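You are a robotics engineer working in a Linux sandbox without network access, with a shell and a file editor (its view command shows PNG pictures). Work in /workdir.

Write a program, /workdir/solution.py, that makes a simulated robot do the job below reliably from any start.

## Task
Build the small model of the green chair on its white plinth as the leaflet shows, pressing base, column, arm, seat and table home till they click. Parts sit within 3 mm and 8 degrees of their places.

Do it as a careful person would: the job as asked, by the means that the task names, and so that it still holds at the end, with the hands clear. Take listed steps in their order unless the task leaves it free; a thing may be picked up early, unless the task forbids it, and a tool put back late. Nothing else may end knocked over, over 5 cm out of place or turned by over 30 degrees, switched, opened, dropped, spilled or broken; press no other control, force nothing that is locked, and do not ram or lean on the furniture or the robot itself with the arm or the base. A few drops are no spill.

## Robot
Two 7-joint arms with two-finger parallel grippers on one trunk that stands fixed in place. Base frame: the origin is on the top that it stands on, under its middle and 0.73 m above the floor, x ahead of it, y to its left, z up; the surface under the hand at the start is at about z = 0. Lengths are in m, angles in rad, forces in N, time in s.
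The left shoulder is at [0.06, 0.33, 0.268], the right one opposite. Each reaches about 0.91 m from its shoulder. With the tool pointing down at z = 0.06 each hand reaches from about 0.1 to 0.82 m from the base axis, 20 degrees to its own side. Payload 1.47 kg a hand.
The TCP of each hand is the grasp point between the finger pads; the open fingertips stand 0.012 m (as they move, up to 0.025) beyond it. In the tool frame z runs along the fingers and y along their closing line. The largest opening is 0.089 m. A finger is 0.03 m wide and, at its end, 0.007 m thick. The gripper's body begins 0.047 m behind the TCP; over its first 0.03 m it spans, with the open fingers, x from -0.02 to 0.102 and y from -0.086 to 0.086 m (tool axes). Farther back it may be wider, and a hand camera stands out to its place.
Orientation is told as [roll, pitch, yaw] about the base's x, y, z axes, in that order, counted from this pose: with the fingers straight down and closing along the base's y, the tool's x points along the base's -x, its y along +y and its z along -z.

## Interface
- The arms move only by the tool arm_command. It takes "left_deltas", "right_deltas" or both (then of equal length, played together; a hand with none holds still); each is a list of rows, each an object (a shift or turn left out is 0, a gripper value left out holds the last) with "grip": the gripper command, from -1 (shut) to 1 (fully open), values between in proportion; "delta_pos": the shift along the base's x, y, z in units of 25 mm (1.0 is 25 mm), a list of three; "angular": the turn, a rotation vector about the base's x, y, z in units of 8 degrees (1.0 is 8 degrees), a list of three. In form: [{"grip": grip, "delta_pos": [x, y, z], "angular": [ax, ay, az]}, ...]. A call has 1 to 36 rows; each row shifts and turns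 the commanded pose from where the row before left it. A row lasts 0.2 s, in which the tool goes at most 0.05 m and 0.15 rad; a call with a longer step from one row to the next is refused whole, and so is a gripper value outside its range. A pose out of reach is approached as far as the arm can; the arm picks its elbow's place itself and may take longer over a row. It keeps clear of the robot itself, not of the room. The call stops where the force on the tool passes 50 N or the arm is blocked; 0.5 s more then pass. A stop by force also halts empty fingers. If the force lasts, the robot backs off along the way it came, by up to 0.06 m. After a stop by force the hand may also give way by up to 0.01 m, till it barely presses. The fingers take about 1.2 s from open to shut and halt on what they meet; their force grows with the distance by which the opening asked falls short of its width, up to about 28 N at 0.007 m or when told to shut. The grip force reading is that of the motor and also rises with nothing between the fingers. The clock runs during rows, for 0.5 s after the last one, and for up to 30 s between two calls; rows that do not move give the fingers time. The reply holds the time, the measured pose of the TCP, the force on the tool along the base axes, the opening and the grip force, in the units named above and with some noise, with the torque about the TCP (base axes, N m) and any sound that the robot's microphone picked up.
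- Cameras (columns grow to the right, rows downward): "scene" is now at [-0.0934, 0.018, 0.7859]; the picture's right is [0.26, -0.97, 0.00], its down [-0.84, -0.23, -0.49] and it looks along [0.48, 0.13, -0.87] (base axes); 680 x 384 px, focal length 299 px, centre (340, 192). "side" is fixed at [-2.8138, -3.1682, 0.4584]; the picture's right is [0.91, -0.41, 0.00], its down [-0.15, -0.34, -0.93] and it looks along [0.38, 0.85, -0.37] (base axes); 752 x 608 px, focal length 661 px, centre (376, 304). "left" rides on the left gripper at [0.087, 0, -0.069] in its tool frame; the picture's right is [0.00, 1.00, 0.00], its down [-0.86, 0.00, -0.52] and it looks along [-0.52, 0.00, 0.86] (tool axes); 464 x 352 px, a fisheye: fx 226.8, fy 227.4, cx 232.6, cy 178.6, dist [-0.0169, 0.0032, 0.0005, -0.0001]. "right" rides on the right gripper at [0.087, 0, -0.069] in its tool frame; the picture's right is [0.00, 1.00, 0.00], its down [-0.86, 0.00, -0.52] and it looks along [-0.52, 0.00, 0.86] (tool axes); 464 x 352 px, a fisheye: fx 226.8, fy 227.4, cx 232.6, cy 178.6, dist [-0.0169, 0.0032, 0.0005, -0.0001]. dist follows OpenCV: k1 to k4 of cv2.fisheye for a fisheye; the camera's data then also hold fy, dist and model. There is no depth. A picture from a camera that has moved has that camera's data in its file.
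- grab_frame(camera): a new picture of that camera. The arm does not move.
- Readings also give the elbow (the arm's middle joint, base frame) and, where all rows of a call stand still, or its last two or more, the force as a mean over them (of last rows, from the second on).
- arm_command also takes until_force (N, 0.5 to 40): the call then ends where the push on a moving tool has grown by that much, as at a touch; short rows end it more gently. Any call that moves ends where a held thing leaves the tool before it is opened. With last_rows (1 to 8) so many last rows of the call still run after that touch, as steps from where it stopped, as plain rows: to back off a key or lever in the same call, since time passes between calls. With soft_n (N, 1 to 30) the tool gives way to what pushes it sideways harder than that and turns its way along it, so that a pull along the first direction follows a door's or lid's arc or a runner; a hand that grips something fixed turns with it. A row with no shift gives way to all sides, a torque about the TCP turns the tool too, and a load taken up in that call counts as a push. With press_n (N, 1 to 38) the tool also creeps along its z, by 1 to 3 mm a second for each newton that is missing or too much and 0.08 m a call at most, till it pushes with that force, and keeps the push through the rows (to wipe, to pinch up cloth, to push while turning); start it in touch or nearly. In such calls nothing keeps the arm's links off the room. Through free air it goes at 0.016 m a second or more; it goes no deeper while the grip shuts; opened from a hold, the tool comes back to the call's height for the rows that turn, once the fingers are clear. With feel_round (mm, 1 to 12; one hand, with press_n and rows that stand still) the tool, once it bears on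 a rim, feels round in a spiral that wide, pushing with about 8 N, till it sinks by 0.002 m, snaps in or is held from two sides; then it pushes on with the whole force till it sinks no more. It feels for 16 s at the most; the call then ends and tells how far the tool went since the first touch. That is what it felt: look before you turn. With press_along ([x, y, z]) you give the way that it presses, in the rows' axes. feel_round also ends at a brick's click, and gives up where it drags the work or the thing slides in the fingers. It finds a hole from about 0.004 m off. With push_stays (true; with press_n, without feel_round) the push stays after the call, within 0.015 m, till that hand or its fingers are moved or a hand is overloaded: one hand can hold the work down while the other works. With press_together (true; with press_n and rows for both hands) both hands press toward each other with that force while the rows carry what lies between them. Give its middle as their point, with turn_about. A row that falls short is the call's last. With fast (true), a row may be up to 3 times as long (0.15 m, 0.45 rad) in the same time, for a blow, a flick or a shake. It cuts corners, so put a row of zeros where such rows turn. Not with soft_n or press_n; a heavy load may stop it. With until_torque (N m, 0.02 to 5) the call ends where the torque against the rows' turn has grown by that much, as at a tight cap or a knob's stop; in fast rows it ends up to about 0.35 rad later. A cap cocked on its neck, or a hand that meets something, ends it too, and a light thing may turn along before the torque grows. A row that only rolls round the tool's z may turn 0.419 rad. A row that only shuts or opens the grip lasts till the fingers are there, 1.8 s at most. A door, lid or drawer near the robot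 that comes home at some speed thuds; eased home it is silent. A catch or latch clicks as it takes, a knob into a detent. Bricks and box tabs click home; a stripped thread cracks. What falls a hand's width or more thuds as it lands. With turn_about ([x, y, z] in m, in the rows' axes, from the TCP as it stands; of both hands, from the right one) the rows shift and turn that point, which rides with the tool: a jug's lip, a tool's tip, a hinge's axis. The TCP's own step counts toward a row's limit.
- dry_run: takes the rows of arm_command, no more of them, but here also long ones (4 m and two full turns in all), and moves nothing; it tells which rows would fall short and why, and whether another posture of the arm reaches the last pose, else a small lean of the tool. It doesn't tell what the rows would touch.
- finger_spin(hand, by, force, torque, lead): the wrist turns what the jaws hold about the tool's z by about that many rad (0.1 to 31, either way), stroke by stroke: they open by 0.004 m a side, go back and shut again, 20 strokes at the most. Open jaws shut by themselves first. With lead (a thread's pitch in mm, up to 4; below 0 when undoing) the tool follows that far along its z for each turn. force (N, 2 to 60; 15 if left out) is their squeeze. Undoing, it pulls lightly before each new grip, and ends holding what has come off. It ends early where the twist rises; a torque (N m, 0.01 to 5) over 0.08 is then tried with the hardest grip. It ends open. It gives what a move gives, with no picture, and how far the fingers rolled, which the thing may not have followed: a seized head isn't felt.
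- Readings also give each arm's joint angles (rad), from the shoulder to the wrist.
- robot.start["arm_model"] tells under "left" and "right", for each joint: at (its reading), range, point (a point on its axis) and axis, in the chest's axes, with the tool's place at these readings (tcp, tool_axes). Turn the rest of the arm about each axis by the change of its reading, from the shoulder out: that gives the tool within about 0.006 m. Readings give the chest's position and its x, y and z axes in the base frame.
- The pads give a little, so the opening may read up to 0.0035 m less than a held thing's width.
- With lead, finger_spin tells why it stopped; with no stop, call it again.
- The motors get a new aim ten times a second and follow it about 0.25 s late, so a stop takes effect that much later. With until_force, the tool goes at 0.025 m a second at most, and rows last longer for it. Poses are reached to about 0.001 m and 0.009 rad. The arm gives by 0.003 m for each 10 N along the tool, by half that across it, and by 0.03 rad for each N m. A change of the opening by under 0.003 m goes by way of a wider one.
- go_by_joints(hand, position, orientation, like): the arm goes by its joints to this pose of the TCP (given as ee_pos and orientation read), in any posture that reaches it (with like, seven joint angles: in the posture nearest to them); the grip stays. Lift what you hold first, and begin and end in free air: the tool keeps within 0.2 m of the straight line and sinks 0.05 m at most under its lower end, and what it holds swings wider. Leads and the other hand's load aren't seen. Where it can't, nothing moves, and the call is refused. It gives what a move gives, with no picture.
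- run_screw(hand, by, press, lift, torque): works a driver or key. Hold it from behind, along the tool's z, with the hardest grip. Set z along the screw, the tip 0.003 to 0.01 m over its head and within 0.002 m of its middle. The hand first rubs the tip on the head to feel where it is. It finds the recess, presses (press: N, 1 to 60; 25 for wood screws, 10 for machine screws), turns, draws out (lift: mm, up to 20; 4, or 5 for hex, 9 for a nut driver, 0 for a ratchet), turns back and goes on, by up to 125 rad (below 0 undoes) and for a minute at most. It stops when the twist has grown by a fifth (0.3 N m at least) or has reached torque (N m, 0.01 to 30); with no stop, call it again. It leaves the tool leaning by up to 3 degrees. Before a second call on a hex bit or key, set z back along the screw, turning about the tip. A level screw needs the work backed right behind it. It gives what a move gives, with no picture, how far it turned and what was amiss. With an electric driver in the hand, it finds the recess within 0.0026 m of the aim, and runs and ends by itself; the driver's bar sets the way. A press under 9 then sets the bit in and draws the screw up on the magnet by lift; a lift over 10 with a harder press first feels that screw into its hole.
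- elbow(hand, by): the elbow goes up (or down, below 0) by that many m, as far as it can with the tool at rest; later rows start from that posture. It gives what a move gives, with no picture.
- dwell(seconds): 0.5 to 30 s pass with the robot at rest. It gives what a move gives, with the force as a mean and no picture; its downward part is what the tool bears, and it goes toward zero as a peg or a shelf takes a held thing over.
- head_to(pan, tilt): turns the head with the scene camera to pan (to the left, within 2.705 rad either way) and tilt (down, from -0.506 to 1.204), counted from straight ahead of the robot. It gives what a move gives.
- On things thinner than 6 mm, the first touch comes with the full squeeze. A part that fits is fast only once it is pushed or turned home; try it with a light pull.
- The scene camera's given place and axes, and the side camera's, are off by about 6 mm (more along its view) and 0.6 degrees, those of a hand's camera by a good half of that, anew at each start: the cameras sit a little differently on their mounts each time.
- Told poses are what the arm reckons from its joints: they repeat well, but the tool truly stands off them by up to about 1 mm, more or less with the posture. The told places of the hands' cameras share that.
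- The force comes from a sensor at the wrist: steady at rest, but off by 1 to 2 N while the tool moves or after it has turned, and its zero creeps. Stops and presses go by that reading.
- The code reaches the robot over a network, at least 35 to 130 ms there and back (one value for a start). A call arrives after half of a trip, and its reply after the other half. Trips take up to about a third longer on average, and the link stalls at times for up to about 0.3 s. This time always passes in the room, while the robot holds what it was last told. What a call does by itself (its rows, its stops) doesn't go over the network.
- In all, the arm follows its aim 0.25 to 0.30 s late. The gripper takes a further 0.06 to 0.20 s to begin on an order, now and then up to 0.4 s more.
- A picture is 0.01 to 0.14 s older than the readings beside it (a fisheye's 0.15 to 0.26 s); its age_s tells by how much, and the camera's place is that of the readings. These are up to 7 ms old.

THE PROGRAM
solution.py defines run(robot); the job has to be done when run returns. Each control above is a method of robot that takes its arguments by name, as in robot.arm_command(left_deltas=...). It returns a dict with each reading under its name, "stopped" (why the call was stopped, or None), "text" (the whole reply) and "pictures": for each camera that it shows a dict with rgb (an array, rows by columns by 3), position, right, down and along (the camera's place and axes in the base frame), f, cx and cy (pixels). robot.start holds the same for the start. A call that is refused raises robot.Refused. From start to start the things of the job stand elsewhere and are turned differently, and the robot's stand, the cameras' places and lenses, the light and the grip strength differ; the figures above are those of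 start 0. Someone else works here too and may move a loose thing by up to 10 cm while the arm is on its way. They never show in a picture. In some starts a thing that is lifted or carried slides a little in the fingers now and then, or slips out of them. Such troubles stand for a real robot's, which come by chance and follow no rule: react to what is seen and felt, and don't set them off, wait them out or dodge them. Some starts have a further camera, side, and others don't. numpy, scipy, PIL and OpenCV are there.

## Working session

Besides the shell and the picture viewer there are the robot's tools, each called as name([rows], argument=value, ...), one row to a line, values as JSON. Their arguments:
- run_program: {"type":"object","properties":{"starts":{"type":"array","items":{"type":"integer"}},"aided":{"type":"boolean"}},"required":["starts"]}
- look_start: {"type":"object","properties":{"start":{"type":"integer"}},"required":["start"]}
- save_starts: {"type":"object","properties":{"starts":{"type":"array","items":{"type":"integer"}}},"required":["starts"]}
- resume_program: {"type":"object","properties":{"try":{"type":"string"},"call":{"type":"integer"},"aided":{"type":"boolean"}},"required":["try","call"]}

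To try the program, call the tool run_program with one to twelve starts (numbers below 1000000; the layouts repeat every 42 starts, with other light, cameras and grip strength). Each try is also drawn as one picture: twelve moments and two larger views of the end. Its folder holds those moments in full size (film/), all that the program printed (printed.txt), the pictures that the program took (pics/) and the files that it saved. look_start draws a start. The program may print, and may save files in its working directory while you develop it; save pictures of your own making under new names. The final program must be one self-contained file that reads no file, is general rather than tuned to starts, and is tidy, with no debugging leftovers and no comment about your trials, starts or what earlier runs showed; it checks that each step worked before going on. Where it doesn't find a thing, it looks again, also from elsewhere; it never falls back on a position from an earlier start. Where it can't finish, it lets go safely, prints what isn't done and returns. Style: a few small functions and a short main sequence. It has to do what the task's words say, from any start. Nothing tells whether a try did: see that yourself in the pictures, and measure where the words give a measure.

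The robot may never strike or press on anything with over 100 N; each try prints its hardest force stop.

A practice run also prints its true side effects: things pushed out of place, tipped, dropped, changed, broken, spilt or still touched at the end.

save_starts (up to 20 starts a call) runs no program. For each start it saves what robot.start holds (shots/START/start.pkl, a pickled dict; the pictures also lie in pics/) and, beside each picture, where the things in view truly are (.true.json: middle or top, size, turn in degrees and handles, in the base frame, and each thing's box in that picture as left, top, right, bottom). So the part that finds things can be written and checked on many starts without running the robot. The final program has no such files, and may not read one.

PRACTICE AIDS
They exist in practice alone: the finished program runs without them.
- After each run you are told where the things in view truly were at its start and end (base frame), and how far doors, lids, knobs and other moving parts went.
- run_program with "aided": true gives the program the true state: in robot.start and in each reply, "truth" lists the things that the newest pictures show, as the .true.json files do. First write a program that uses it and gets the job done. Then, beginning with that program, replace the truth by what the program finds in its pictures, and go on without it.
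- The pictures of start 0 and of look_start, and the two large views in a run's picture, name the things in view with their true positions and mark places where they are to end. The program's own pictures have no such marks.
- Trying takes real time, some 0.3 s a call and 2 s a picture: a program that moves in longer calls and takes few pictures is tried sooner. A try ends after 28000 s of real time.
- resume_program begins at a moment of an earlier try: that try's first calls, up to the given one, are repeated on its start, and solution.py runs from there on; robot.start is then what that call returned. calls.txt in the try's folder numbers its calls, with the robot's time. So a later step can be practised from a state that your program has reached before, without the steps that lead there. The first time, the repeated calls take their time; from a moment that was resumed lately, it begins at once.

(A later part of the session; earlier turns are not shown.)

```bash
cd /workdir && cat src/f_find.py src/g_robot.py
```

```text
# ---------------------------------------------------------------- finding things in pictures

CELL = 4 * MM


def lattice(low, high, cell):
    return np.stack(np.meshgrid(*[np.arange(a, b + cell / 2, cell) for a, b in zip(low, high)], indexing="ij"), -1)


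def cover(view, things):
    """Mask of the pixels that show these things."""
    mask = np.zeros(view.grey.shape, np.uint8)
    for thing in things:
        for hull in thing.shape.hulls:
            corners = apply(thing.pose, hull.points)
            corners = corners if len(corners) > 8 else np.linspace(corners, corners[:, None], 5).reshape(-1, 3)
            if (apply(inv(view.pose), corners)[:, 2] > 0).all():
                cv2.fillConvexPoly(mask, cv2.convexHull(view.project(corners).round().astype(np.int32)), 1)
    return cv2.dilate(mask, np.ones((3, 3)))


def bench_mask(view, walls):
    """Mask of the pixels that look down between the walls and the robot."""
    rays, walls = view.pixel_rays(), np.r_[walls, [[1, 0, 0, 0.04]]]
    ends = view.eye + rays * view.eye[2] / np.maximum(-rays[..., 2:], 0.01)
    return cv2.resize(((ends @ walls[:, :3].T + walls[:, 3]).min(-1) > 0).astype(np.float32), view.grey.shape[::-1])


def seen(views, images, masks, points):
    """For each point, the mean of the images over the views that show it, the near ones counting most."""
    total = np.zeros(points.shape[:-1] + (3,))
    for view, image, mask in zip(views, images, masks):
        weight = 1 / dot(points - view.eye, points - view.eye)[..., None]
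        total[..., :2] += weight * sample(np.dstack([image * mask, mask]).astype(np.float32), view.project(points))
        total[..., 2:] += weight
    return total[..., 0] / np.maximum(total[..., 1], 0.35 * total[..., 2])


def find_walls(views):
    """Planes along the far and the left edge of the bench's wooden top."""
    cells = lattice((0.1, -0.7, 0), (1.1, 1.2, 0), 5 * MM)[:, :, 0]
    wood = seen(views, [tones(view.rgb)["wood"] for view in views], [view.clear for view in views], cells) > 0.5
    patches = ndimage.label(ndimage.binary_opening(wood, np.ones((7, 7))))[0]
    large = (patches > 0) & (np.bincount(patches.ravel())[patches] > 600)
    far, left = cells[large.sum(1) > 15, 0, 0].max(), cells[0, large.sum(0) > 25, 1].max()
    return np.array([[-1, 0, 0, far - 0.005], [0, -1, 0, left - 0.005]])


def find_clutter(views, low, high, known):
    """Tall things that are no part of the kit: no view shows the bench or a known thing through them."""
    points = lattice((*low[:2], 0.06), (*high[:2], 0.3), 8 * MM)
    images = [(1 - tones(view.rgb)["wood"]) * (1 - cover(view, known)) for view in views]
    solid = np.ones(points.shape[:3], bool)
    for level in range(points.shape[2]):
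        below = solid[..., level].copy()
        solid[below, level:] = seen(views, images, [view.clear for view in views], points[below, level])[:, None] > 0.85
    patches, count = ndimage.label(solid[..., 0], np.ones((3, 3)))
    for patch in range(1, count + 1):
        cloud = points[solid & (patches == patch)[..., None]]
        if cloud[:, 2].max() > 0.1:
            corners = (np.r_[cloud, cloud * (X + Y)][:, None] / MM + box((-9, 9), (-9, 9), [9])).reshape(-1, 3)
            yield Thing("clutter", Shape([corners[ConvexHull(corners).vertices]], spacing=8), None, np.eye(4))


def find_fixture(thing, views, low, high, others):
    """The pose of something that lies flat on the bench, facing the robot: its tone inside, another round it."""
    cells, reach = lattice((*low[:2], 0.0119), (*high[:2], 0.0119), 2 * MM)[:, :, 0], 0.24
    votes = [np.where(cover(view, others), -1, 2 * match[thing.tone] - match["wood"] - match["white"])
             for view in views for match in [tones(view.rgb)]]
    votes = seen(views, votes, [view.clear for view in views], cells)
    votes, best = np.maximum(votes, np.median(votes)), []
    offsets = lattice((-reach, -reach, 0.0119), (reach, reach, 0.0119), 2 * MM)[:, :, 0]
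    gap = Shape([np.concatenate(thing.shape.hulls[0].points / MM * [[X + Y + Z], [X + Y]])]).distance(offsets)
    inside, ring = (gap < 0) * (1 + 5 * (gap > -0.015)), (gap < 0.018) & (thing.shape.distance(offsets) > 0.003)
    for yaw in range(-20, 21):
        kernel = ndimage.rotate(inside / inside.sum() - ring / ring.sum(), yaw, reshape=False, order=1)
        scores = cv2.filter2D(votes, -1, kernel, borderType=cv2.BORDER_REPLICATE)
        best.append((scores.max(), scores.argmax(), yaw))
    score, cell, yaw = max(best)
    pose = shift(cells.reshape(-1, 3)[cell] * (X + Y)) @ turn(Z * yaw * DEG)
    return fit(thing, pose, views, others, (5, 4, 3, 2, 2), LEVEL), score


@functools.cache
def probes(shape, count=60):
    """Points on a shape, and points just beside it."""
    faces = np.concatenate([surface_points(hull, shape.spacing) for hull in shape.hulls[:shape.coloured]])
    eyes = shape.middle + unit(RANDOM.normal(size=(12, 3)))
    beside = np.concatenate([point + out * 7 * MM for point, out in (shape.outline(eye, MM) for eye in eyes)])
    return np.r_[RANDOM.choice(thinned(faces, shape.spacing), count), RANDOM.choice(beside, count)]


def apart(shape, pose, other):
    """How far two poses of a shape differ, turns that map it onto itself not counting."""
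    return shape.distance(apply(inv(pose) @ other, shape.corners)).max()


def blobs(volume, radius):
    """The cells round which most of a volume's weight lies within about a radius."""
    weight = [ndimage.gaussian_filter(np.maximum(volume, 0), share * radius / CELL, truncate=2.5, mode="nearest")
              for share in (0.4, 1)]
    weight = weight[0] - 0.8 * weight[1]
    peaks = np.argwhere((weight == ndimage.maximum_filter(weight, 5)) & (weight > 0.02 * weight.max()))
    return peaks[np.argsort(-weight[tuple(peaks.T)])[:6]]


def likely_poses(part, volume, cell, place):
    """Climb from many random poses round a cell to a few, with scores, in which a part fills the blob there."""
    size, local = part.shape.radius, probes(part.shape)
    pivot, first = local[:len(local) // 2].mean(0), np.maximum(cell - int(2 * size / CELL) - 4, 0)
    volume = volume[tuple(map(slice, first, cell + int(2 * size / CELL) + 5))]
    count, offsets = int(80 + 3000 * size), (np.argwhere(volume > -1) + first - cell) * CELL
    weights = np.maximum(volume.ravel(), 1e-6) ** 2 * (norm(offsets) < 1.2 * size)
    turns, places = part.guesses(20 * count).as_matrix(), RANDOM.choice(offsets, 20 * count, p=weights / weights.sum())
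    places -= dot(turns, RANDOM.choice(local[:len(local) // 2] - pivot, (20 * count, 1)))
    for blur in (0.12, 0.06, 0):
        blurred = ndimage.gaussian_filter(volume, blur * size / CELL)
        for _ in range(8):
            tries = max(3, count // len(places)) if len(places) <= count else 1
            steps = RANDOM.normal(0, MM + 0.6 * blur * size, (len(places), tries, 6)) * (np.arange(tries) > 0)[:, None]
            swings = Rotation.from_rotvec(steps[..., 3:].reshape(-1, 3) / (size + 0.01)).as_matrix()
            turns, places = swings.reshape(-1, tries, 3, 3) @ turns[:, None], places[:, None] + steps[..., :3]
            cells = (turns @ (local - pivot).T + places[..., None]) / CELL + (cell - first)[:, None]
            on, beside = np.split(ndimage.map_coordinates(blurred, np.moveaxis(cells, 2, 0), order=1, mode="nearest"), 2, -1)
            scores = on.mean(-1) - np.maximum(beside, 0).mean(-1) * (1 - 6 * blur)
            keep = np.argsort(-scores.max(1))[:int(np.clip(0.85 * len(places), 16, count))]
            turns, places, scores = (values[keep, scores.argmax(1)[keep]] for values in (turns, places, scores))
    found = []
    for score, attitude, offset in zip(scores, turns, places):
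        pose = shift(place + offset) @ turn(rotvec(attitude)) @ shift(-pivot)
        if len(found) < 4 and all(apart(part.shape, pose, other) > 0.12 * size + MM for _, other in found):
            found.append((score, pose))
    return found


def credit(thing, pose, views, others):
    """How believable a pose is: its outline is seen, and the thing neither hovers nor sinks into the bench or another."""
    points = apply(pose, thing.shape.corners)
    gaps = np.min([other.distance(points) for other in others], 0)
    gap, sunk = min(points[:, 2].min(), max(gaps.min(), 0)), np.mean(gaps < 0)
    return agreement(thing, pose, views, others) - 0.3 * ramp(abs(gap), 2 * MM, 8 * MM) - 0.5 * ramp(sunk, 0.5, 0.7)


def marked(part, poses, points, views, image):
    """For each pose, the mean of an image (a function of the view) at those points (mm) of a part that it shows."""
    scores = np.zeros(len(poses))
    for view in views:
        values = sample(image(view), view.project(apply(poses, points * MM)))
        for k, eye in enumerate(apply(inv(poses), view.eye[None])[:, 0]):
            scores[k] += np.mean(values[k] * (part.shape.depth(eye, unit(points * MM - eye)) > norm(points * MM - eye) - 3 * MM))
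    return scores / len(views)


def stem_direction(centre, views):
    """Which way a castor's stem points from its round body: a small spot, paler than that and bluer than wood."""
    ways = thinned(unit(lattice(-np.ones(3), np.ones(3), 2 / 15).reshape(-1, 3)), 0.06)
    scores = 0.02 * ways[:, 2] - (ways[:, 2] < -0.72)
    for view in views:
        image, half = view.rgb @ np.float32([-0.6, 0, 1]), round(5 * MM / PIXEL / norm(view.eye - centre))
        lines = [cv2.line(np.zeros([2 * half + 1] * 2, np.uint8), half - end, half + end, 1)
                 for end in (half * turns(np.eye(4), 16)[:8, :2, 0]).round().astype(int)]
        spots = image - np.max([cv2.morphologyEx(image, cv2.MORPH_OPEN, line) for line in lines], 0)
        shine = sample(cv2.GaussianBlur(spots.clip(0, 0.3), (0, 0), 1), view.project(centre + ways * 0.013)) ** 0.5
        scores += (shine - np.median(shine)) * (ways @ unit(centre - view.eye) < 0.7) / len(views)
    return unit(np.exp(scores / 0.01) @ ways)


def right_way_round(part, pose, views):
    """Tell poses of much the same outline apart, by a castor's stem or by another part's mark."""
    def mark(view):
        blue, square = view.rgb[..., 2], np.ones([int(8 * MM / PIXEL / norm(view.eye - pose[:3, 3]) + 2) | 1] * 2)
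        if part.name in ("sign", "column"):
            return cv2.morphologyEx(blue, cv2.MORPH_TOPHAT if part.name == "sign" else cv2.MORPH_GRADIENT, square).clip(0, 0.6)
        return tones(view.rgb)["dark"] if part.name == "table" else -blue.clip(0.4, 1)

    if part.name == "castor":
        centre = apply(pose, 8 * MM * Z[None])[0]
        stem = stem_direction(centre, views)
        tilt = np.interp(np.arccos(stem[2]) / DEG, (12, 14, 60, 72, 95, 105), (0, 14, 60, 90, 90, 129))  # as it can rest
        return shift(centre) @ turn(Z * np.arctan2(stem[1], stem[0])) @ turn(Y * tilt * DEG) @ shift(-8 * MM * Z)
    if part.name in MARKS and (part.name != "column" or pose[2, 2] < 0.9):
        poses = pose @ [np.eye(4), *(part.twins or half_turns(part.shape.middle / MM, [X, Y, Z]))]
        pose = poses[np.argmax(marked(part, poses, MARKS[part.name], views, mark) + poses[:, 2, 2].round() * (part.name != "table"))]
    return tool_pose(pose[:3, 3], pose[:3, 2], np.cross(Z, pose[:3, 2])) if part.looks == ROUND and pose[2, 2] < 0.9 else pose


def stem_stands(pose, views):
    """Whether steep views show the bright tip of a castor's stem, against its black body, just over some place."""
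    offsets = lattice((-0.007, -0.007, 0), (0.007, 0.007, 0), 0.5 * MM).reshape(-1, 1, 3)
    tip, body = (np.log(0.06 + np.array([sample(view.rgb[..., 2], view.project(apply(pose, lathe([ring]) * MM) + offsets))
                                         for view in views])) for ring in ((1, 21.5), (4.3, 16)))
    contrast = (tip.mean(-1) - np.percentile(body, 70, axis=-1)).mean(0)
    log("  stem", contrast.max(), offsets[contrast.argmax()] / MM)
    return contrast.max() > 0.55 and norm(offsets[contrast.argmax(), 0]) < 3.5 * MM


def grounded(part, pose, views, others):
    """Refit a part that seems to rest on the bench or on a board, so that it does."""
    gaps = apply(pose, part.shape.corners)[:, 2].min() - np.array([0, BOARD * MM])
    gap = min(gaps, key=abs)
    return fit(part, shift(-Z * gap) @ pose, views, others, (4, 2), LEVEL) if abs(gap) < 3 * MM and part.shape.radius < 0.05 else pose


class Search:
    """Looks for parts within a box, from what a set of views shows there besides the known things."""

    def __init__(self, views, low, high, known, walls):
        self.views, self.points, self.known = views, lattice(low, high, CELL), list(known)
        hiding = [thing for thing in known if thing.shape.middle[2] > 0.03 or isinstance(thing, Part)]
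        self.masks = [(view.clear * (1 - cover(view, hiding)), bench_mask(view, walls)) for view in views]
        self.taken, self.volumes = self.points[..., 2] < -MM, {}
        for thing in known:
            self.exclude(thing, -MM)

    def exclude(self, thing, margin):
        corners = apply(thing.pose, thing.shape.corners)
        near = ((self.points > corners.min(0) - margin) & (self.points < corners.max(0) + margin)).all(-1)
        self.taken[near] |= thing.distance(self.points[near]) < margin

    def volume(self, tone):
        """How well each cell matches a tone; beyond the bench only a mismatch counts. A coarse glance comes first."""
        if tone not in self.volumes:
            images = [tones(view.rgb)[tone].astype(np.float32) for view in self.views]
            masks = [shown * np.maximum(bench, image < 0.3) for image, (shown, bench) in zip(images, self.masks)]
            spread = [cv2.dilate(image, np.ones((9, 9))) for image in images]
            glance = seen(self.views, spread, masks, self.points[::3, ::3, ::3]) > 0.45
            promising = glance[np.ix_(*[np.minimum(np.arange(1, n + 1), n - 1) // 3 for n in self.taken.shape])]
            self.volumes[tone], promising = np.zeros(self.taken.shape, np.float32), promising & ~self.taken
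            self.volumes[tone][promising] = seen(self.views, images, masks, self.points[promising]) ** 3
        return np.where(self.taken, -0.5, self.volumes[tone])

    def guesses(self, part, variety):
        """Rows of (score, pose, doubt): in its holder's socket, where it was before, and where its tone is seen."""
        volume = self.volume(part.tone)
        girth = int(0.9 * sum(hull.area for hull in part.shape.hulls) ** 0.5 / CELL)
        volume -= ndimage.grey_opening(np.where(self.taken, 1, volume), (girth, girth, 1), mode="nearest") * ~self.taken
        found = {variety * rank - score: (score, pose, FREE) for cell in blobs(volume, part.shape.radius)
                 for rank, (score, pose) in enumerate(likely_poses(part, volume, cell, self.points[tuple(cell)]))}
        found = [found[key] for key in sorted(found)]
        best, (holder, socket) = found[0][0] if found else 0, SOCKETS.get(part.name, (None, None))
        return ([(best + 0.15, thing.pose @ shift(np.multiply(socket, MM)), LEVEL) for thing in self.known if thing.name == holder]
                + [(best, part.pose, FREE)] * (part.pose is not None) + found[:8])

    def fitted(self, part, score, guess, doubt):
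        middle = part.middle(guess)
        views = sorted(self.views, key=lambda view: norm(middle - view.eye) / (view.shows(middle) + 0.1))[:6]
        reach = (0.005 + 0.2 * part.shape.radius) / PIXEL / norm(middle - views[0].eye)
        pose = fit(part, guess, views, self.known, np.geomspace(max(reach, 3), 2, 6).round(), doubt)
        return score, credit(part, pose, views, self.known), pose, views

    def find(self, part):
        """The pose in which the views show a part, and how believable it is."""
        found = []
        for enough, variety in ((0.65, 0), (0.65, 0.1), (0.55, 0), (0.5, 0.1)):
            if all(row[1] < enough for row in found):
                found += [self.fitted(part, *guess) for guess in self.guesses(part, variety)]
                for score, _, pose, _ in sorted(found, key=lambda row: row[0] + row[1])[-1:]:
                    found += [self.fitted(part, score, pose @ twin, FREE) for twin in part.twins]
        log(part.name, *[x for f in sorted(found, key=lambda f: -f[0] - f[1])[:2] for x in f[:3]])
        _, sure, pose, views = max(found, key=lambda row: row[0] + row[1], default=(0, 0, None, None))
        return grounded(part, right_way_round(part, pose, views), views, self.known) if found else None, sure


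# ---------------------------------------------------------------- the robot

class Rig:
    """The robot, with its newest readings and with what it knows of the room."""

    def __init__(self, robot):
        self.robot, self.reading, self.clicks = robot, robot.start, 0
        chest = np.array(robot.start["chest position"])
        self.arms = {hand: Arm(robot.start["arm_model"][hand], chest) for hand in HANDS}
        self.cameras = {hand: Camera(robot.start["pictures"][hand]) for hand in HANDS}
        self.aim = {hand: self.pose(hand) for hand in HANDS}
        self.things, self.built, self.loads, self.parked = [], {}, {}, {}
        self.walls, self.model, self.moved, self.bumps = None, None, "right", 0

    def call(self, control, **arguments):
        self.reading = getattr(self.robot, control)(**arguments)
        heard = str(self.reading.get("heard"))
        self.clicks += heard.count("snap") - heard.count("pop")
        for hand, (part, grasp) in list(self.loads.items()):
            part.pose = self.pose(hand) @ inv(grasp)
            if self.opening(hand) < 1.5 * MM:
                del self.loads[hand]
                part.pose, part.sure = shift(-Z * part.points()[:, 2].min()) @ part.pose, 0
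                raise Failed(f"the {part.name} slipped out of the fingers")
        return self.reading["stopped"]

    def pose(self, hand):
        pose = shift(self.reading[hand + "_ee_pos"])
        pose[:3, :3] = Rotation.from_euler("xyz", self.reading[hand + "_orientation"]).as_matrix() * [-1, 1, -1]
        return pose

    def joints(self, hand):
        return np.array(self.reading[hand + "_joint angles"])

    def opening(self, hand):
        return self.reading[hand + "_grip_width"]

    def force(self, hand):
        return np.array(self.reading[hand + "_contact_force"])

    def others(self, *without):
        return [thing for thing in self.things if thing not in without and thing.pose is not None]

    def surroundings(self, hand, without=(), other_parked=False):
        """What is in a hand's way."""
        other, arm = OTHER[hand], self.arms[OTHER[hand]]
        joints = self.parked[other] if other_parked and other in self.parked else self.joints(other)
        points = [thing.points() for thing in self.others(*without, *self.loads.get(hand, [])[:1])]
        points.append(apply(arm.pose(joints), gripper(self.opening(other)).points))
        return Surroundings(self.arms[hand], self.walls, np.concatenate(points), np.r_[MAST, arm.spheres(joints)])

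    def load_points(self, hand):
        if hand not in self.loads:
            return np.zeros((0, 3))
        thing, grasp = self.loads[hand]
        return apply(inv(grasp), thinned(thing.shape.points, 8 * MM))

    def travel(self, hand, poses, like=None):
        """Go through free air to the first of some poses to which there is a way; tells whether there was one."""
        room, opening = self.surroundings(hand), self.opening(hand)
        goals = (goal for pose in poses for goal in itertools.islice(
            room.postures(pose, opening, self.joints(hand), True) if like is None else room.like(pose, opening, like), 1))
        for goal in itertools.islice(goals, 5):
            for _ in range(3):
                route = room.route(self.joints(hand), goal, opening, self.load_points(hand))
                if route is None:
                    log("no route", hand, self.joints(hand), goal)
                    break
                if all(self.swing(hand, joints) for joints in route):
                    return True
                room.spheres = room.spheres + [0, 0, 0, 0.01]
        return False

    def swing(self, hand, goal):
        """One straight stretch in joint space, halved if it is long or bows out. Where that is refused, rows go part of it."""
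        start, self.moved = self.joints(hand), hand
        places = self.arms[hand].pose(np.linspace(start, goal, 9))[:, :3, 3]
        bow = norm(places - np.linspace(places[0], places[-1], 9)).max()
        if bow > 0.12 or places[:, 2].min() < places[[0, -1], 2].min() - 0.03 or hand in self.loads and norm(goal - start) > 1.2:
            return self.swing(hand, (start + goal) / 2) and self.swing(hand, goal)
        for share in np.linspace(0, 1, int(norm(goal - start) / 0.4) + 2)[1:]:
            if self.take_posture(hand, goal):
                break
            if self.slide(hand, self.arms[hand].pose(start + (goal - start) * share)):
                return False
        if self.reading["stopped"] and "left the tool" not in self.reading["stopped"]:
            self.bumps += 1
            self.walls[:2, 3] -= 0.015
            self.take_posture(hand, start)
            raise Failed("an arm met something on its way")
        return abs(np.diff(self.arms[hand].spheres([goal, self.joints(hand)]), axis=0)).max() < 0.03

    def take_posture(self, hand, joints):
        pose = self.arms[hand].pose(joints)
        orientation = Rotation.from_matrix(pose[:3, :3] * [-1, 1, -1]).as_euler("xyz")
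        try:
            self.move(hand, pose, "go_by_joints", {"hand": hand, "position": pose[:3, 3].tolist(),
                                                   "orientation": orientation.tolist(), "like": joints.tolist()})
        except self.robot.Refused:
            log("refused", hand, self.joints(hand), joints, str(__import__("sys").exc_info()[1])[-120:])
            return False
        return True

    def move(self, hand, pose, control, arguments):
        try:
            self.call(control, **arguments)
        finally:
            self.aim[hand] = self.pose(hand) if self.reading["stopped"] or distance(self.pose(hand), pose) > 3 * MM else pose

    def slide(self, hand, pose, step=0.015, **limits):
        """Go to a pose in a straight line; tells whether something stopped the hand."""
        way, swing = (pose - self.aim[hand])[:3, 3], rotvec(pose @ inv(self.aim[hand]))
        count = int(np.clip(np.ceil(max(norm(way) / step, norm(swing) / 0.1)), 1, 36))
        row = {"delta_pos": (way / count / 0.025).tolist(), "angular": (swing / count / (8 * DEG)).tolist()}
        self.move(hand, pose, "arm_command", {hand + "_deltas": [row] * count, **limits})
        return self.aim[hand] is not pose

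    def nudge(self, hand, way, step=0.015, **limits):
        return self.slide(hand, shift(way) @ self.aim[hand], step, **limits)

    def grip(self, hand, opening, rest=0):
        self.call("arm_command", **{hand + "_deltas": [{"grip": float(np.clip(opening / WIDE * 2 - 1, -1, 1))}] + [{}] * rest})
        return self.opening(hand)

    def view(self, hand, picture):
        view, other = View(picture, self.cameras[hand]), OTHER[hand]
        own = self.arms[hand].spheres(self.joints(hand))[self.arms[hand].link < 5]
        view.mask_robot([(gripper(self.opening(h)), self.pose(h)) for h in HANDS],
                        np.r_[MAST, own, self.arms[other].spheres(self.joints(other))])
        return view

    def picture(self, hand):
        """A view from a hand at rest, which also tells where exactly the hand has come to stand."""
        self.call("dwell", seconds=0.5)
        view = self.view(hand, self.robot.grab_frame(camera=hand)["pictures"][hand])
        self.aim[hand] = shift((view.told @ inv(CAMERA) - self.pose(hand))[:3, 3] / 2) @ self.pose(hand)
        return view

    def park(self, *hands):
        """Hold hands open and high in front of their shoulders, with their cameras looking down."""
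        for hand in sorted(hands, key=lambda hand: hand != self.moved) * 2:
            pose = pointing_down(self.arms[hand].points[0] + (0.36, -0.03, 0.26), np.pi, 20 * DEG)
            if abs(self.pose(hand) - pose).max() < 0.02 or self.travel(hand, [pose], self.parked.get(hand)):
                self.parked.setdefault(hand, self.joints(hand))
                if self.opening(hand) < 0.08 and hand not in self.loads:
                    self.grip(hand, WIDE)
```

```bash
cd /workdir && cat src/h_plan.py src/i_look.py
```

```text
# ---------------------------------------------------------------- choosing hand and grasp

# The part's pose, the tool's pose, the arm's posture, how far the fingers open, and by how much the part is left to drop there.
Station = collections.namedtuple("Station", "cost part tool joints opening drop")
Move = collections.namedtuple("Move", "cost hand grasp take leave")


class Site:
    """The ways in which the hands can take a part at one place, in any of some equal poses, or, given `drops`, leave it."""

    def __init__(self, rooms, part, poses, drops=None, costs=0):
        self.rooms, self.part, self.poses, self.drops = rooms, part, poses, drops or (0,)
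        self.holds = np.array([grasp.pose if drops else grasp.first for grasp in part.grasps])
        self.station, tools = functools.cache(self.best_station), poses @ self.holds[:, None]
        self.costs, corners = costs + 2 * (1 + tools[..., 2, 2]), gripper(0).corners
        corners = np.insert(corners[ConvexHull(corners).vertices], 3, 1, axis=1)
        bases = np.concatenate([room.arm.body[:4] for room in rooms.values()])
        ranges = gripper(0.02).tree.query(apply(inv(tools), bases[:, :3]), distance_upper_bound=0.1)[0] - bases[:, 3]
        self.costs += 8 * ramp(ranges.min(-1), SELF_GAP, 0.016)
        for miss in part.misses:
            unlike = norm(np.cross(tools[..., :3, 1:3], miss[:3, 1:3], axis=-2).swapaxes(-1, -2)) @ (3, 1)
            self.costs += 1.5 * np.exp(-unlike - norm((tools - miss)[..., :3, 3]) / 0.02)
        for plane in [(0, 0, 1, self.drops[-1]), *rooms["left"].walls]:
            self.costs[(plane @ tools @ corners.T).min(-1) < 0] = np.inf

    def best_station(self, hand, index):
        room, grasp, options = self.rooms[hand], self.part.grasps[index], []
        for cost, pose in zip(self.costs[index], self.poses):
            for drop, tight in itertools.product(self.drops * bool(np.isfinite(cost)), (0, SPARE / 2)):
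                tool, opening = above(pose, drop) @ self.holds[index], grasp.width + SPARE - tight
                if room.hand_gap(tool, opening) > 0.5 * MM and room.hand_gap(tool, grasp.width) > 0.5 * MM:
                    gaps = room.thing_gaps(above(tool, 0.003), opening)
                    crowding = 0.1 * norm(ramp(gaps, ROOM, 0) ** 2) + ramp(gaps.min(initial=1), 0.004, 0)
                    options.append(Station(cost + 150 * (drop + tight) + crowding, pose, tool, None, opening, drop))
                    break
        stations = (station._replace(cost=station.cost + room.strain(joints, room.arm_gap(joints)), joints=joints)
                    for station in sorted(options, key=cheapness) for joints in working_posture(room, station.tool, station.opening))
        return min(itertools.islice(stations, 5), key=cheapness, default=None)


def cheapness(option):
    return option.cost


def working_posture(room, tool, opening):
    """A posture for a tool's pose from which it can be both drawn back and lifted, if there is one."""
    ends = behind(tool), above(tool)
    for joints in itertools.islice(room.postures(tool, opening, None), 2):
        if all(room.hand_gap((tool + end) / 2, opening) > 0 and list(room.like(end, opening, joints)) for end in ends):
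            return [joints]
    return []


def moves(part, source, goal, firm):
    """Ways to bring a part from one site to another in a single grasp, roughly the best first."""
    costs = np.array([grasp.cost if grasp.firm or not firm else np.inf for grasp in part.grasps])
    least = costs + np.min(source.costs, 1) + np.min(goal.costs, 1)
    for index, hand in itertools.product(np.argsort(least)[:np.isfinite(least).sum()], HANDS):
        if part.allows(index) and (take := source.station(hand, index)) and (leave := goal.station(hand, index)):
            yield Move(costs[index] + take.cost + leave.cost, hand, part.grasps[index], take, leave)


def best_move(part, source, goal, firm, count=8):
    return min(itertools.islice(moves(part, source, goal, firm), count), key=cheapness, default=None)


def rooms_without(rig, *things):
    return {hand: rig.surroundings(hand, things, other_parked=True) for hand in HANDS}


def effort(rig, part, pose, *without):
    """How hard it would be to take a part in some pose, if certain things were not there."""
    site = Site(rooms_without(rig, part, *without), part, turns(pose, part.looks))
    move = best_move(part, site, site, False, 2)
    return move.cost if move else np.inf


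def bench_maps(rig, rooms, part):
    """Cells of the bench, how much room there is for a part at each, and the lowest and highest ground near it."""
    low, high = bench_box(rig, 0)
    cells = lattice((*low[:2] - 0.15, 0), (*high[:2] + 0.15, 0), CELL)[:, :, 0]
    holders = [thing for thing in rig.others() if thing.tone == "oak"]
    others = cKDTree(thinned(np.concatenate([thing.points() * (X + Y) for thing in rig.others(part, *holders)]), CELL))
    space = [others.query(cells)[0].clip(0, 0.07), 2 * rig.model.distance(cells + 0.1 * Z), 0.7 * rooms["left"].wall_gap(cells) - 0.014,
             (cells - low - (0.08, -0.01, -1)).min(-1), *[room.sphere_gap(cells) - 0.04 - part.shape.radius for room in rooms.values()]]
    ground = sum(BOARD * MM * (thing.distance(cells + Z * z) < 0) for thing in holders for z in (0.006, 0.018))
    return cells, np.min(space, 0), ndimage.minimum_filter(ground, 5), ndimage.maximum_filter(ground, 5)


def free_sites(rig, rooms, part):
    """Sites on level ground where a part could be set down, near and roomy ones first."""
    rests, found = [part.resting(down) for down in (*part.rests, *part.rests, -part.pose[2, :3])], []
    cells, space, lowest, highest = bench_maps(rig, rooms, part)
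    for _ in range(120):
        pose = turn(Z * RANDOM.uniform(-np.pi, np.pi)) @ RANDOM.choice(rests)
        points, spots = apply(pose, thinned(part.shape.points, 8 * MM)), RANDOM.choice(np.argwhere(space > 0.008), 1500).T
        under, level = tuple(spots[..., None] + (points[:, :2].T[:, None] / CELL).round().astype(int)), highest[tuple(spots)][:, None]
        even = (highest[under] <= level + np.maximum(points[:, 2] - 0.008, 0)) & ((lowest[under] == level) | (points[:, 2] > 0.012))
        places, margins = cells[tuple(spots)] + Z * level, (space[under] * even * (level <= BOARD * MM)).min(1)
        best = np.argmax((margins > 0.008) * (1 + margins - 0.15 * norm(places - places[0])))
        if margins[best] > 0.008:
            found.append((0.04 / margins[best] + 2 * norm(places[best] - part.middle()), shift(places[best]) @ pose))
    for cost, pose in sorted(found, key=lambda row: row[0]):
        yield Site(rooms, part, turns(pose, part.looks), (0, 2 * MM, 4 * MM), cost)


def passable(rooms, part, move):
    room, load = rooms[move.hand], apply(inv(move.grasp.pose), thinned(part.shape.points, 8 * MM))
    ends = [next(room.like(above(end.tool), end.opening, end.joints)) for end in (move.take, move.leave)]
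    return room.route(*ends, move.grasp.width, load) is not None


def plan(rig, part, aside=False, stopovers=True):
    """The next move for a part and whether it ends in the model; else it leads to a site that allows a better grasp."""
    rooms, astray = rooms_without(rig, part), np.arange(part.looks) % (part.looks // part.folds) > 0
    source, options = Site(rooms, part, turns(part.pose, part.looks), costs=1.5 * astray), []
    goal = Site(rooms, part, turns(part.target, part.folds), (0,) if part.clicks else tuple(np.arange(-2 * MM, part.depth / 2, 2 * MM)))
    direct = [] if aside else [move for move in [best_move(part, source, goal, True)] if move and passable(rooms, part, move)]
    for site in free_sites(rig, rooms, part) if stopovers and not (direct and direct[0].cost < 4) else []:
        if move := best_move(part, source, site, False, 2):
            there = Site(rooms, part, site.poses)
            onward = best_move(part, there if aside else goal, there, True, 2)
            options.append(move._replace(cost=move.cost + (onward.cost + 3 if onward else 40) - 2 * site.poses[0, 2, 2]))
        if sum((5 / max(option.cost, 5)) ** 1.5 + 0.1 * len(direct) for option in options) >= 4:
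            break
    move = next((move for move in sorted(options + direct, key=cheapness)[:6] if passable(rooms, part, move)), None)
    return move, any(move is other for other in direct)


def drags(rig, part, easy):
    """Ways to slide a part with the shut fingertips till it is easy to take: hand, tool's pose, posture and motion."""
    def motion(share):
        return shift(spot + share * length * heading) @ turn(Z * share * angle) @ shift(-spot)

    points, rooms = part.points(), rooms_without(rig, part)
    feet = points[points[:, 2] < points[:, 2].min() + 0.015]
    spot = points[np.argmax(points[:, 2] - 2 * norm((points - feet.mean(0))[:, :2]))]
    touches = sorted(pinches(spot / MM, -Z, Y, 0, (0, 15, 30, 45), [0], [0, -15], fan(180, 30)),
                     key=lambda touch: touch.pose[2, 2] + 0.01 * touch.cost)
    gaps = {other: -0.005 * (other.distance(points).min() < 0.005) for other in rig.others(part)}
    for length, angle, heading in itertools.product((0.03, 0.05, 0.08, 0.12), (0, 1, -1)[:1 + 2 * (part.looks == 1)],
                                                    turns(np.eye(4), 12)[:, :3, 0]):
        swept = apply(np.array([motion(share) for share in (0.25, 0.5, 0.75, 1)]), points)
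        if (rooms["left"].wall_gap(swept).min() > -0.005 and all(other.distance(swept).min() > gap for other, gap in gaps.items())
                and effort(rig, part, motion(0.8) @ part.pose) < easy):
            for touch, (hand, room) in itertools.product(touches, rooms.items()):
                yield from ((hand, touch.pose, joints, motion(1)) for joints in working_posture(room, touch.pose, 0)
                            for halfway in room.like(motion(0.5) @ touch.pose, 0, joints)
                            if list(room.like(motion(1) @ touch.pose, 0, halfway)))


# ---------------------------------------------------------------- looking

SURE = 0.55
LOW, STEEP = (15, 55), (66, 82)  # degrees over the horizon from which things are looked at


def viewpoints(rig, thing, distance, heights, taken, blinds):
    """Tool poses that show a thing well, from directions unlike those of the views taken so far."""
    middle, points = thing.middle(), apply(thing.pose, probes(thing.shape)[:30])
    azimuth, height = RANDOM.uniform(0, 2 * np.pi, 70), RANDOM.uniform(*heights, 70) * DEG
    ways = np.column_stack([np.cos(azimuth) * np.cos(height), np.sin(azimuth) * np.cos(height), np.sin(height)])
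    eyes, worth = middle + ways * distance * RANDOM.uniform(1, 2, (70, 1)), []
    blinds = [other for other in rig.others(thing) + blinds if other.distance(middle[None]) < distance]
    for eye, way in zip(eyes, ways):
        free = [other.shape.depth(eye, unit(points - eye), other.pose) > norm(points - eye) - 0.004 for other in blinds]
        unlike = min([1] + [norm(np.cross(way, unit(view.eye - middle))) for view in taken])
        worth.append(ramp(np.all(free, 0).mean(), 0.25, 1) ** 2 * unlike * (eye[0] > 0.05) / norm(eye - middle))
    return (looking(eyes[k], middle, roll) for k in np.argsort(worth)[::-1] if worth[k] for roll in (0, 0.6, -0.6))


def look(rig, thing, count, distance=0.0, heights=LOW, taken=()):
    """Add views of a thing from several sides, taken by a hand that holds nothing."""
    views, distance = list(taken), max(distance, 0.11 + 1.4 * thing.shape.radius)
    blinds = [Thing("hand", gripper(rig.opening(hand)), None, rig.pose(hand)) for hand in rig.loads]
    hands = sorted(set(HANDS) - set(rig.loads), key=lambda hand: abs(norm(rig.arms[hand].points[0] - thing.middle()) - 0.55))
    for _ in range(count):
        for hand in hands:
            if rig.travel(hand, viewpoints(rig, thing, distance, heights, views, blinds)):
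                views.append(rig.picture(hand))
                break
    return views


def scan(rig, middle):
    """Views of the whole bench, from high above and from all sides."""
    views, phase = [], RANDOM.uniform(180, 220)
    for hand, sides in (("right", (-0.3, -0.1)), ("left", (0.08, 0.26))):
        home = rig.arms[hand].points[0] + (0.3, 0, 0.1)
        for k in range(10):
            target = middle + (-0.11, sides[k % 2], 0)
            eye = target + turn(Z * (phase + 36 * k) * DEG)[:3, 0] * (0.22, 0.12, 0.28)[k % 3] + 0.36 * Z
            if rig.travel(hand, (looking(eye + (home - eye) * pull, target, roll)
                                 for pull in (0, 0.2, 0.4, 0.6) for roll in (0, 0.6, -0.6))):
                views.append(rig.picture(hand))
        rig.park(hand)
    return views


def bench_box(rig, top):
    return np.array([0.04, rig.things[0].pose[1, 3] - 0.45, -CELL]), np.r_[rig.walls[:2, 3], top]


def survey(rig):
    """Find the walls, the plinth, the fixtures and the parts. Till then the hands stay high and near their start."""
    views = [rig.view(hand, rig.robot.start["pictures"][hand]) for hand in HANDS]
    ceiling, leftmost = [0, 0, 1, -0.18], max(rig.arms["left"].points[0, 1] + 0.15, rig.pose("left")[1, 3] + 0.09)
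    rig.walls = np.array([[-1, 0, 0, 0.64], [0, -1, 0, leftmost], ceiling])
    rig.park(*HANDS)
    views += [rig.picture(hand) for hand in HANDS]
    rig.walls[1] = find_walls(views)[1]
    plinth = Thing("plinth", plinth_shape(), "white")
    views += scan(rig, find_fixture(plinth, views, (0.1, -0.5), rig.walls[:2, 3], [])[0][:3, 3])
    for camera in rig.cameras.values():
        calibrate(camera, views)
    rig.walls = find_walls(views)
    plinth.pose = find_fixture(plinth, views, (0.1, -0.5), rig.walls[:, 3], [])[0]
    rig.things.append(plinth)
    low, high = bench_box(rig, 0)
    for thing in fixtures():
        thing.pose, score = find_fixture(thing, views, low, high - 0.03 * X, rig.things)
        log(thing.name, score, thing.pose)
        rig.things.append(thing)
    rig.things += kit()
    find_parts(rig, views)
    rig.things.append(Thing("unseen", Shape([box((200, 750), (-300, -20), (0, 190))], spacing=15), None, shift(Y * low[1])))
    rig.model = Thing("model", Shape([box((-300, 125), (-125, 140), (0, 240))]), None, plinth.pose)
    log("plinth", plinth.pose, rig.walls[:, 3])
    plinth.pose = fit(plinth, plinth.pose, look(rig, plinth, 4), rig.others(plinth), (3, 2, 2), LEVEL)
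    log("plinth", plinth.pose)


def named(rig, name):
    return next(thing for thing in rig.things if thing.name == name)


def loose_parts(rig):
    return [thing for thing in rig.things if isinstance(thing, Part) and thing not in rig.built.values()]


def find_parts(rig, views):
    """Find all loose parts anew, the large ones first. One that is not seen is taken to be where it was."""
    parts = loose_parts(rig)
    for size, top in ((0.08, 0.154), (0.02, 0.104), (0, 0.104)):
        low, high = bench_box(rig, top)
        if size == 0.02 and not any(thing.name == "clutter" for thing in rig.things):
            rig.things += find_clutter(views, low - 0.12 * Y, high - 0.1, rig.others())
        search = Search(views, low, high, rig.others(*parts), rig.walls)
        while parts and parts[0].shape.radius > size:
            part = parts.pop(0)
            pose, part.sure = search.find(part)
            if pose is not None and (part.sure > 0.45 or part.pose is None):
                part.pose = pose
                search.exclude(part, 0.005)
                search.known.append(part)


def search_round(rig, part, views, reach):
    middle, reach = part.middle(), part.shape.radius + reach
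    low, high = np.r_[middle[:2] - reach, -CELL], middle + np.multiply(reach, (1, 1, 1.3))
    pose, part.sure = Search(views, low, high, rig.others(part), rig.walls).find(part) if len(views) > 1 else (None, 0)
    part.pose = pose if part.sure > 0.3 else part.pose
    return part.sure


def locate(rig, part):
    """Measure from close by how a part lies. If it is not there, look round about, and then over the whole bench."""
    for enough in (SURE, 0.7 * SURE) * (part.pose is not None and part.failures % 4 < 3):
        if search_round(rig, part, look(rig, part, int(part.name == "castor"), 0, STEEP, look(rig, part, 3)), 0.02) > enough:
            return
        if enough == SURE and part.sure < 0.7 * SURE:
            search_round(rig, part, look(rig, part, 5, 0.3, (35, 70)), 0.15)
    find_parts(rig, scan(rig, rig.things[0].pose[:3, 3]))
    raise Failed(f"the {part.name} is nowhere to be seen")
```

```bash
cd /workdir && cat src/j_job.py
```

```text
# ---------------------------------------------------------------- taking and placing

def approach(rig, hand, pose, start):
    """Go the last stretch to a pose, slowly at its end; tells whether the hand met something."""
    near = pose + (start - pose) * min(1, 0.012 / norm((start - pose)[:3, 3]))
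    return rig.slide(hand, near, 0.005, until_force=5) or rig.slide(hand, pose, 0.0015, until_force=4)


def release(rig, hand, station):
    rig.loads.pop(hand, None)
    rig.grip(hand, max(station.opening, rig.opening(hand) + SPARE / 2), rest=8)
    rig.slide(hand, behind(rig.aim[hand]), until_force=10)


def take(rig, part, move):
    hand, grasp, tool = move.hand, move.grasp, move.take.tool
    rig.park(*HANDS)
    rig.grip(hand, move.take.opening)
    if not rig.travel(hand, [behind(tool)], move.take.joints):
        raise Failed(f"there is no way to the {part.name}")
    views, others = [rig.picture(hand)], rig.others(part)
    still_there = agreement(part, fit(part, part.pose, views, others, (4, 2), (MM, 1e-6)), views, others)
    log("pregrasp", still_there, vs_truth(rig, part))
    if still_there < 0.3:
        raise Failed(f"the {part.name} has moved")
    if approach(rig, hand, tool, behind(tool)) and distance(rig.pose(hand), tool) > 3 * MM:
        log("met at", inv(tool) @ rig.pose(hand))
        rig.slide(hand, behind(tool))
        raise Failed(f"something is in the way to the {part.name}")
    if grasp.propped:
        rig.nudge(hand, -Z * 0.005, 0.5 * MM, until_force=1.5)
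    width = rig.grip(hand, 0)
    log("width", width, grasp.width)
    if not max(grasp.width - 10 * MM, 1.5 * MM) < width < grasp.width + 1.5 * MM:
        if part.name == "column":  # caught by its corners: roll it a little
            rig.grip(hand, move.take.opening)
            rig.slide(hand, rig.aim[hand] @ shift(Y * 0.007), 0.002, until_force=2)
        release(rig, hand, move.take)
        raise Failed(f"the fingers did not close on the {part.name} as they should")
    rig.loads[hand], part.pose = (part, grasp.pose @ inv(tool) @ rig.aim[hand]), tool @ inv(grasp.pose)
    if rig.nudge(hand, Z * (LIFT - part.points()[:, 2].min(initial=0)), until_force=12):
        release(rig, hand, move.take)
        raise Failed(f"the {part.name} does not come free")


def measure_grasp(rig, hand, further):
    """See how the part lies in the fingers, with the hand's own camera and in some further views from the other."""
    views = look(rig, rig.loads[hand][0], further, taken=[rig.picture(hand)])
    part, grasp = rig.loads[hand]
    tool, others = rig.aim[hand], rig.others(part)
    doubt, best = (0.003, 0.5 * MM, 0.0015, 0.02, 0.1, 0.01), -1
    for shake in [0] + [2] * 19:
        pose = fit(part, tool @ inv(grasp), views, others, (12, 8, 5, 3, 2, 2), doubt, tool[:3, :3], shake)
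        if (sure := agreement(part, pose, views, others)) > best + 0.1:
            part.pose, best = pose, sure
        if best > SURE:
            break
    log("in hand", agreement(part, tool @ inv(grasp), views, others), agreement(part, part.pose, views, others), grasp @ inv(tool) @ part.pose)
    log("   vs truth", vs_truth(rig, part), "parent", *[(fit(p, p.pose, views, rig.others(p), (3, 2), (MM, 1e-6)) - p.pose)[:3, 3] / MM for p in [part.parent] if p])
    rig.loads[hand] = part, inv(part.pose) @ tool
    return rig.loads[hand][1]


def press(rig, hand, force, **feel):
    rig.call("arm_command", **{hand + "_deltas": [{}] * 8}, press_n=force, press_along=[0, 0, -1], **feel)
    rig.aim[hand] = rig.pose(hand)


def press_home(rig, hand, part, tool, drop):
    """Feel for a part's hole while it stands high, set it straight and press, harder each time; tells whether it is home."""
    def height():
        return (rig.pose(hand) - tool)[2, 3] - max(drop, 0)

    for force in (3, 5, 8) if part.clicks else (4,):
        if height() > 2.5 * MM and not rig.clicks:
            press(rig, hand, force - 2, feel_round=4)
            log("felt", force - 2, (rig.pose(hand) - tool)[:3, 3] / MM, rotvec(rig.pose(hand) @ inv(tool)) / DEG, rig.force(hand), rig.reading["stopped"])
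        if part.clicks and rig.clicks < 1:
            rig.slide(hand, shift((part.pose - part.target)[:3, 3]) @ tool)
            log("straight", (rig.pose(hand) - tool)[:3, 3] / MM, rotvec(rig.pose(hand) @ inv(tool)) / DEG, rig.force(hand))
            press(rig, hand, force)
            log("pressed", force, (rig.pose(hand) - tool)[:3, 3] / MM, rotvec(rig.pose(hand) @ inv(tool)) / DEG, rig.force(hand), rig.reading["stopped"])
    return rig.clicks > 0 if part.clicks else height() < 3.7 * MM


def leave(rig, part, move, final):
    hand, station, depth = move.hand, move.leave, part.depth * final
    if not rig.travel(hand, [above(station.tool)], station.joints):
        raise Failed(f"there is no way to carry the {part.name}")
    for _ in range(3):
        tool, rig.clicks = station.part @ measure_grasp(rig, hand, 2 * final), 0
        if not rig.slide(hand, above(tool, max(depth, station.drop) + 0.004), 0.005, until_force=5):
            rig.slide(hand, above(tool, -1.5 * MM), MM, until_force=3)
        log("lowered", (rig.pose(hand) - tool)[:3, 3] / MM, rig.force(hand))
        if not final or press_home(rig, hand, part, tool, station.drop):
            return release(rig, hand, station)
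        rig.nudge(hand, Z * (above(tool) - rig.aim[hand])[2, 3])
    raise Failed(f"the {part.name} does not go into its place")


def put_back(rig, move):
    """Lower what the hand still holds where it came from, or else straight down, and let it go."""
    if move.hand in rig.loads:
        rig.park(OTHER[move.hand])
        rig.travel(move.hand, [above(move.take.tool)], move.take.joints)
        rig.nudge(move.hand, -Z * rig.loads[move.hand][0].points()[:, 2].min(), 0.003, until_force=3)
        release(rig, move.hand, move.take)


def sits(part):
    """Whether a part is within 3 mm and 8 degrees of its place."""
    angle = norm(rotvec(inv(part.pose) @ turns(part.target, part.looks if part.looks < ROUND else 180))).min()
    log("sits?", part.name, (part.pose - part.target)[:3, 3] / MM, angle / DEG)
    return norm((part.pose - part.target)[:3, 3]) < 3 * MM and angle < 8 * DEG


def check(rig, part, views):
    """Whether views show a part in its place."""
    if part.name == "castor":
        return stem_stands(part.target, views)
    others, features = rig.others(part), [part] + [SCREEN] * (part.name == "tablet")
    fits = {feature: fit(feature, part.pose, views, others, doubt=(0.004, 0.02)) for feature in features}
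    part.sure, part.pose = max(((agreement(*row, views, others), row[1]) for row in fits.items()), key=lambda row: row[0])
    log("check", part.sure, vs_truth(rig, part))
    return sits(part) and part.sure > 0.3


def inspect(rig, part):
    """Look whether a part is in its place, and look again if it seems not to be."""
    return any(len(views := look(rig, part, count, heights=STEEP if part.name == "castor" else LOW)) and check(rig, part, views)
               for count in ((1, 2) if part.name == "castor" else (2, 4)))


# ---------------------------------------------------------------- the job

def carry(rig, part, aside=False):
    """Find a part and bring it into the model, or a step nearer to that, or out of the way; tells whether it is in."""
    rig.park(*HANDS)
    locate(rig, part)
    hardness = effort(rig, part, part.pose)
    move, final = plan(rig, part, aside) if hardness < np.inf else (None, False)
    if move is None:
        return make_room(rig, part, min(hardness - 2, 9))
    log("move", part.name, final, move.cost, move.hand, "take", move.take.cost, lean(move.take.tool), "leave", move.leave.cost, lean(move.leave.tool), move.leave.drop, move.grasp.pose, move.leave.part)
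    try:
        take(rig, part, move)
        leave(rig, part, move, final)
        part.pose = move.leave.part
    except Failed:
        part.misses.append(move.take.tool)
        raise
    finally:
        put_back(rig, move)
        if aside:
            locate(rig, part)
    if final and not inspect(rig, part):
        if not part.clicks:
            raise Failed(f"the {part.name} does not stay in its place")
        print(f"The {part.name} has clicked, but it is not seen in its place.")
    return final


def make_room(rig, part, easy):
    """Make a part easy to take: set aside the neighbour that is in the way, or else slide the part."""
    near = [other for other in rig.others(part) if other in loose_parts(rig) and gap_from_above(part.points(), other) < 0.1]
    for other in sorted(near, key=lambda other: gap_from_above(part.points(), other)):
        if effort(rig, part, part.pose, other) < easy and effort(rig, other, other.pose) < np.inf:
            return carry(rig, other, aside=True)
    for hand, tool, joints, motion in itertools.islice(drags(rig, part, easy), 5):
        rig.park(*HANDS)
        rig.grip(hand, 0)
        if rig.travel(hand, [above(tool)], joints):
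            rig.slide(hand, above(tool, -0.004), 0.002, until_force=2)
            rig.slide(hand, motion @ rig.aim[hand], 0.002, press_n=3, press_along=[0, 0, -1])
            rig.nudge(hand, Z * LIFT)
            part.pose = motion @ part.pose
            log("dragged", hand, tool, motion @ tool)
            rig.park(hand)
            return locate(rig, part)
    raise Failed(f"no hand can grasp the {part.name}")


def gap_from_above(points, other):
    return cKDTree(points[:, :2]).query(other.points()[:, :2])[0].min()


def hidden_by(rig, table, part):
    """Whether the table, once built in, would keep a part that goes on it from being brought straight there."""
    later = copy.copy(rig)
    later.things = rig.others(table) + [Thing("table", table.shape, None, table.target)]
    part.target = next(table.target @ shift(np.multiply(place, MM)) for name, _, place in STEPS if name == part.name)
    near = gap_from_above(later.things[-1].points(), part) < 0.09 and rig.model.distance(part.points()).min() < 0
    return near and not plan(later, part, stopovers=False)[1]


def in_the_way(rig, part):
    """The loose parts that lie on the plinth, and those that the table is going to hide from the hands."""
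    top = apply(rig.things[0].pose, lattice((-0.102, -0.1, 0), (0.094, 0.1, 0), CELL).reshape(-1, 3))
    for other in loose_parts(rig):
        if other.pose is not None and (other is not part or part.name == "castor") and other.failures < 3:
            if gap_from_above(top, other) < CELL or part.name == "table" and hidden_by(rig, part, other):
                yield other


def build_in(rig, step):
    name, parent, place = step
    target = rig.things[0].pose.copy()
    target[:3, 3] = apply(named(rig, parent).pose, np.multiply([place], MM))
    for _ in range(20):
        part = max((part for part in loose_parts(rig) if part.name == name), key=lambda part: part.sure - 0.2 * part.failures)
        part.target, part.parent = target, named(rig, parent)
        blocker = next(in_the_way(rig, part), None)
        try:
            if carry(rig, blocker or part, aside=bool(blocker)):
                rig.built[step] = part
                return
        except Failed as reason:
            log("FAILED", reason)
            (blocker or part).failures += 1
            if part.failures > MAXFAIL or rig.bumps > 3:
                raise
    raise Failed(f"the {name} does not sit in its place")


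def build(rig, steps):
    for step in steps:
        if step not in rig.built:
            build_in(rig, step)


def review(rig, names):
    """Look whether parts that merely stand in the model have stayed in their places."""
    rig.park(*HANDS)
    rig.built = {step: part for step, part in rig.built.items() if part.name not in names or inspect(rig, part)}


def run(robot):
    rig = Rig(robot)
    try:
        survey(rig)
        build(rig, STEPS[:6])
        review(rig, ["sign", "castor"])
        build(rig, STEPS)
        review(rig, ["sign", "tablet", "bottle"])
        build(rig, STEPS)
    except Failed as reason:
        print(f"Stopped, as {reason}. Not built in:", ", ".join(step[0] for step in STEPS if step not in rig.built))
    with contextlib.suppress(Failed):
        rig.park(*HANDS)
```

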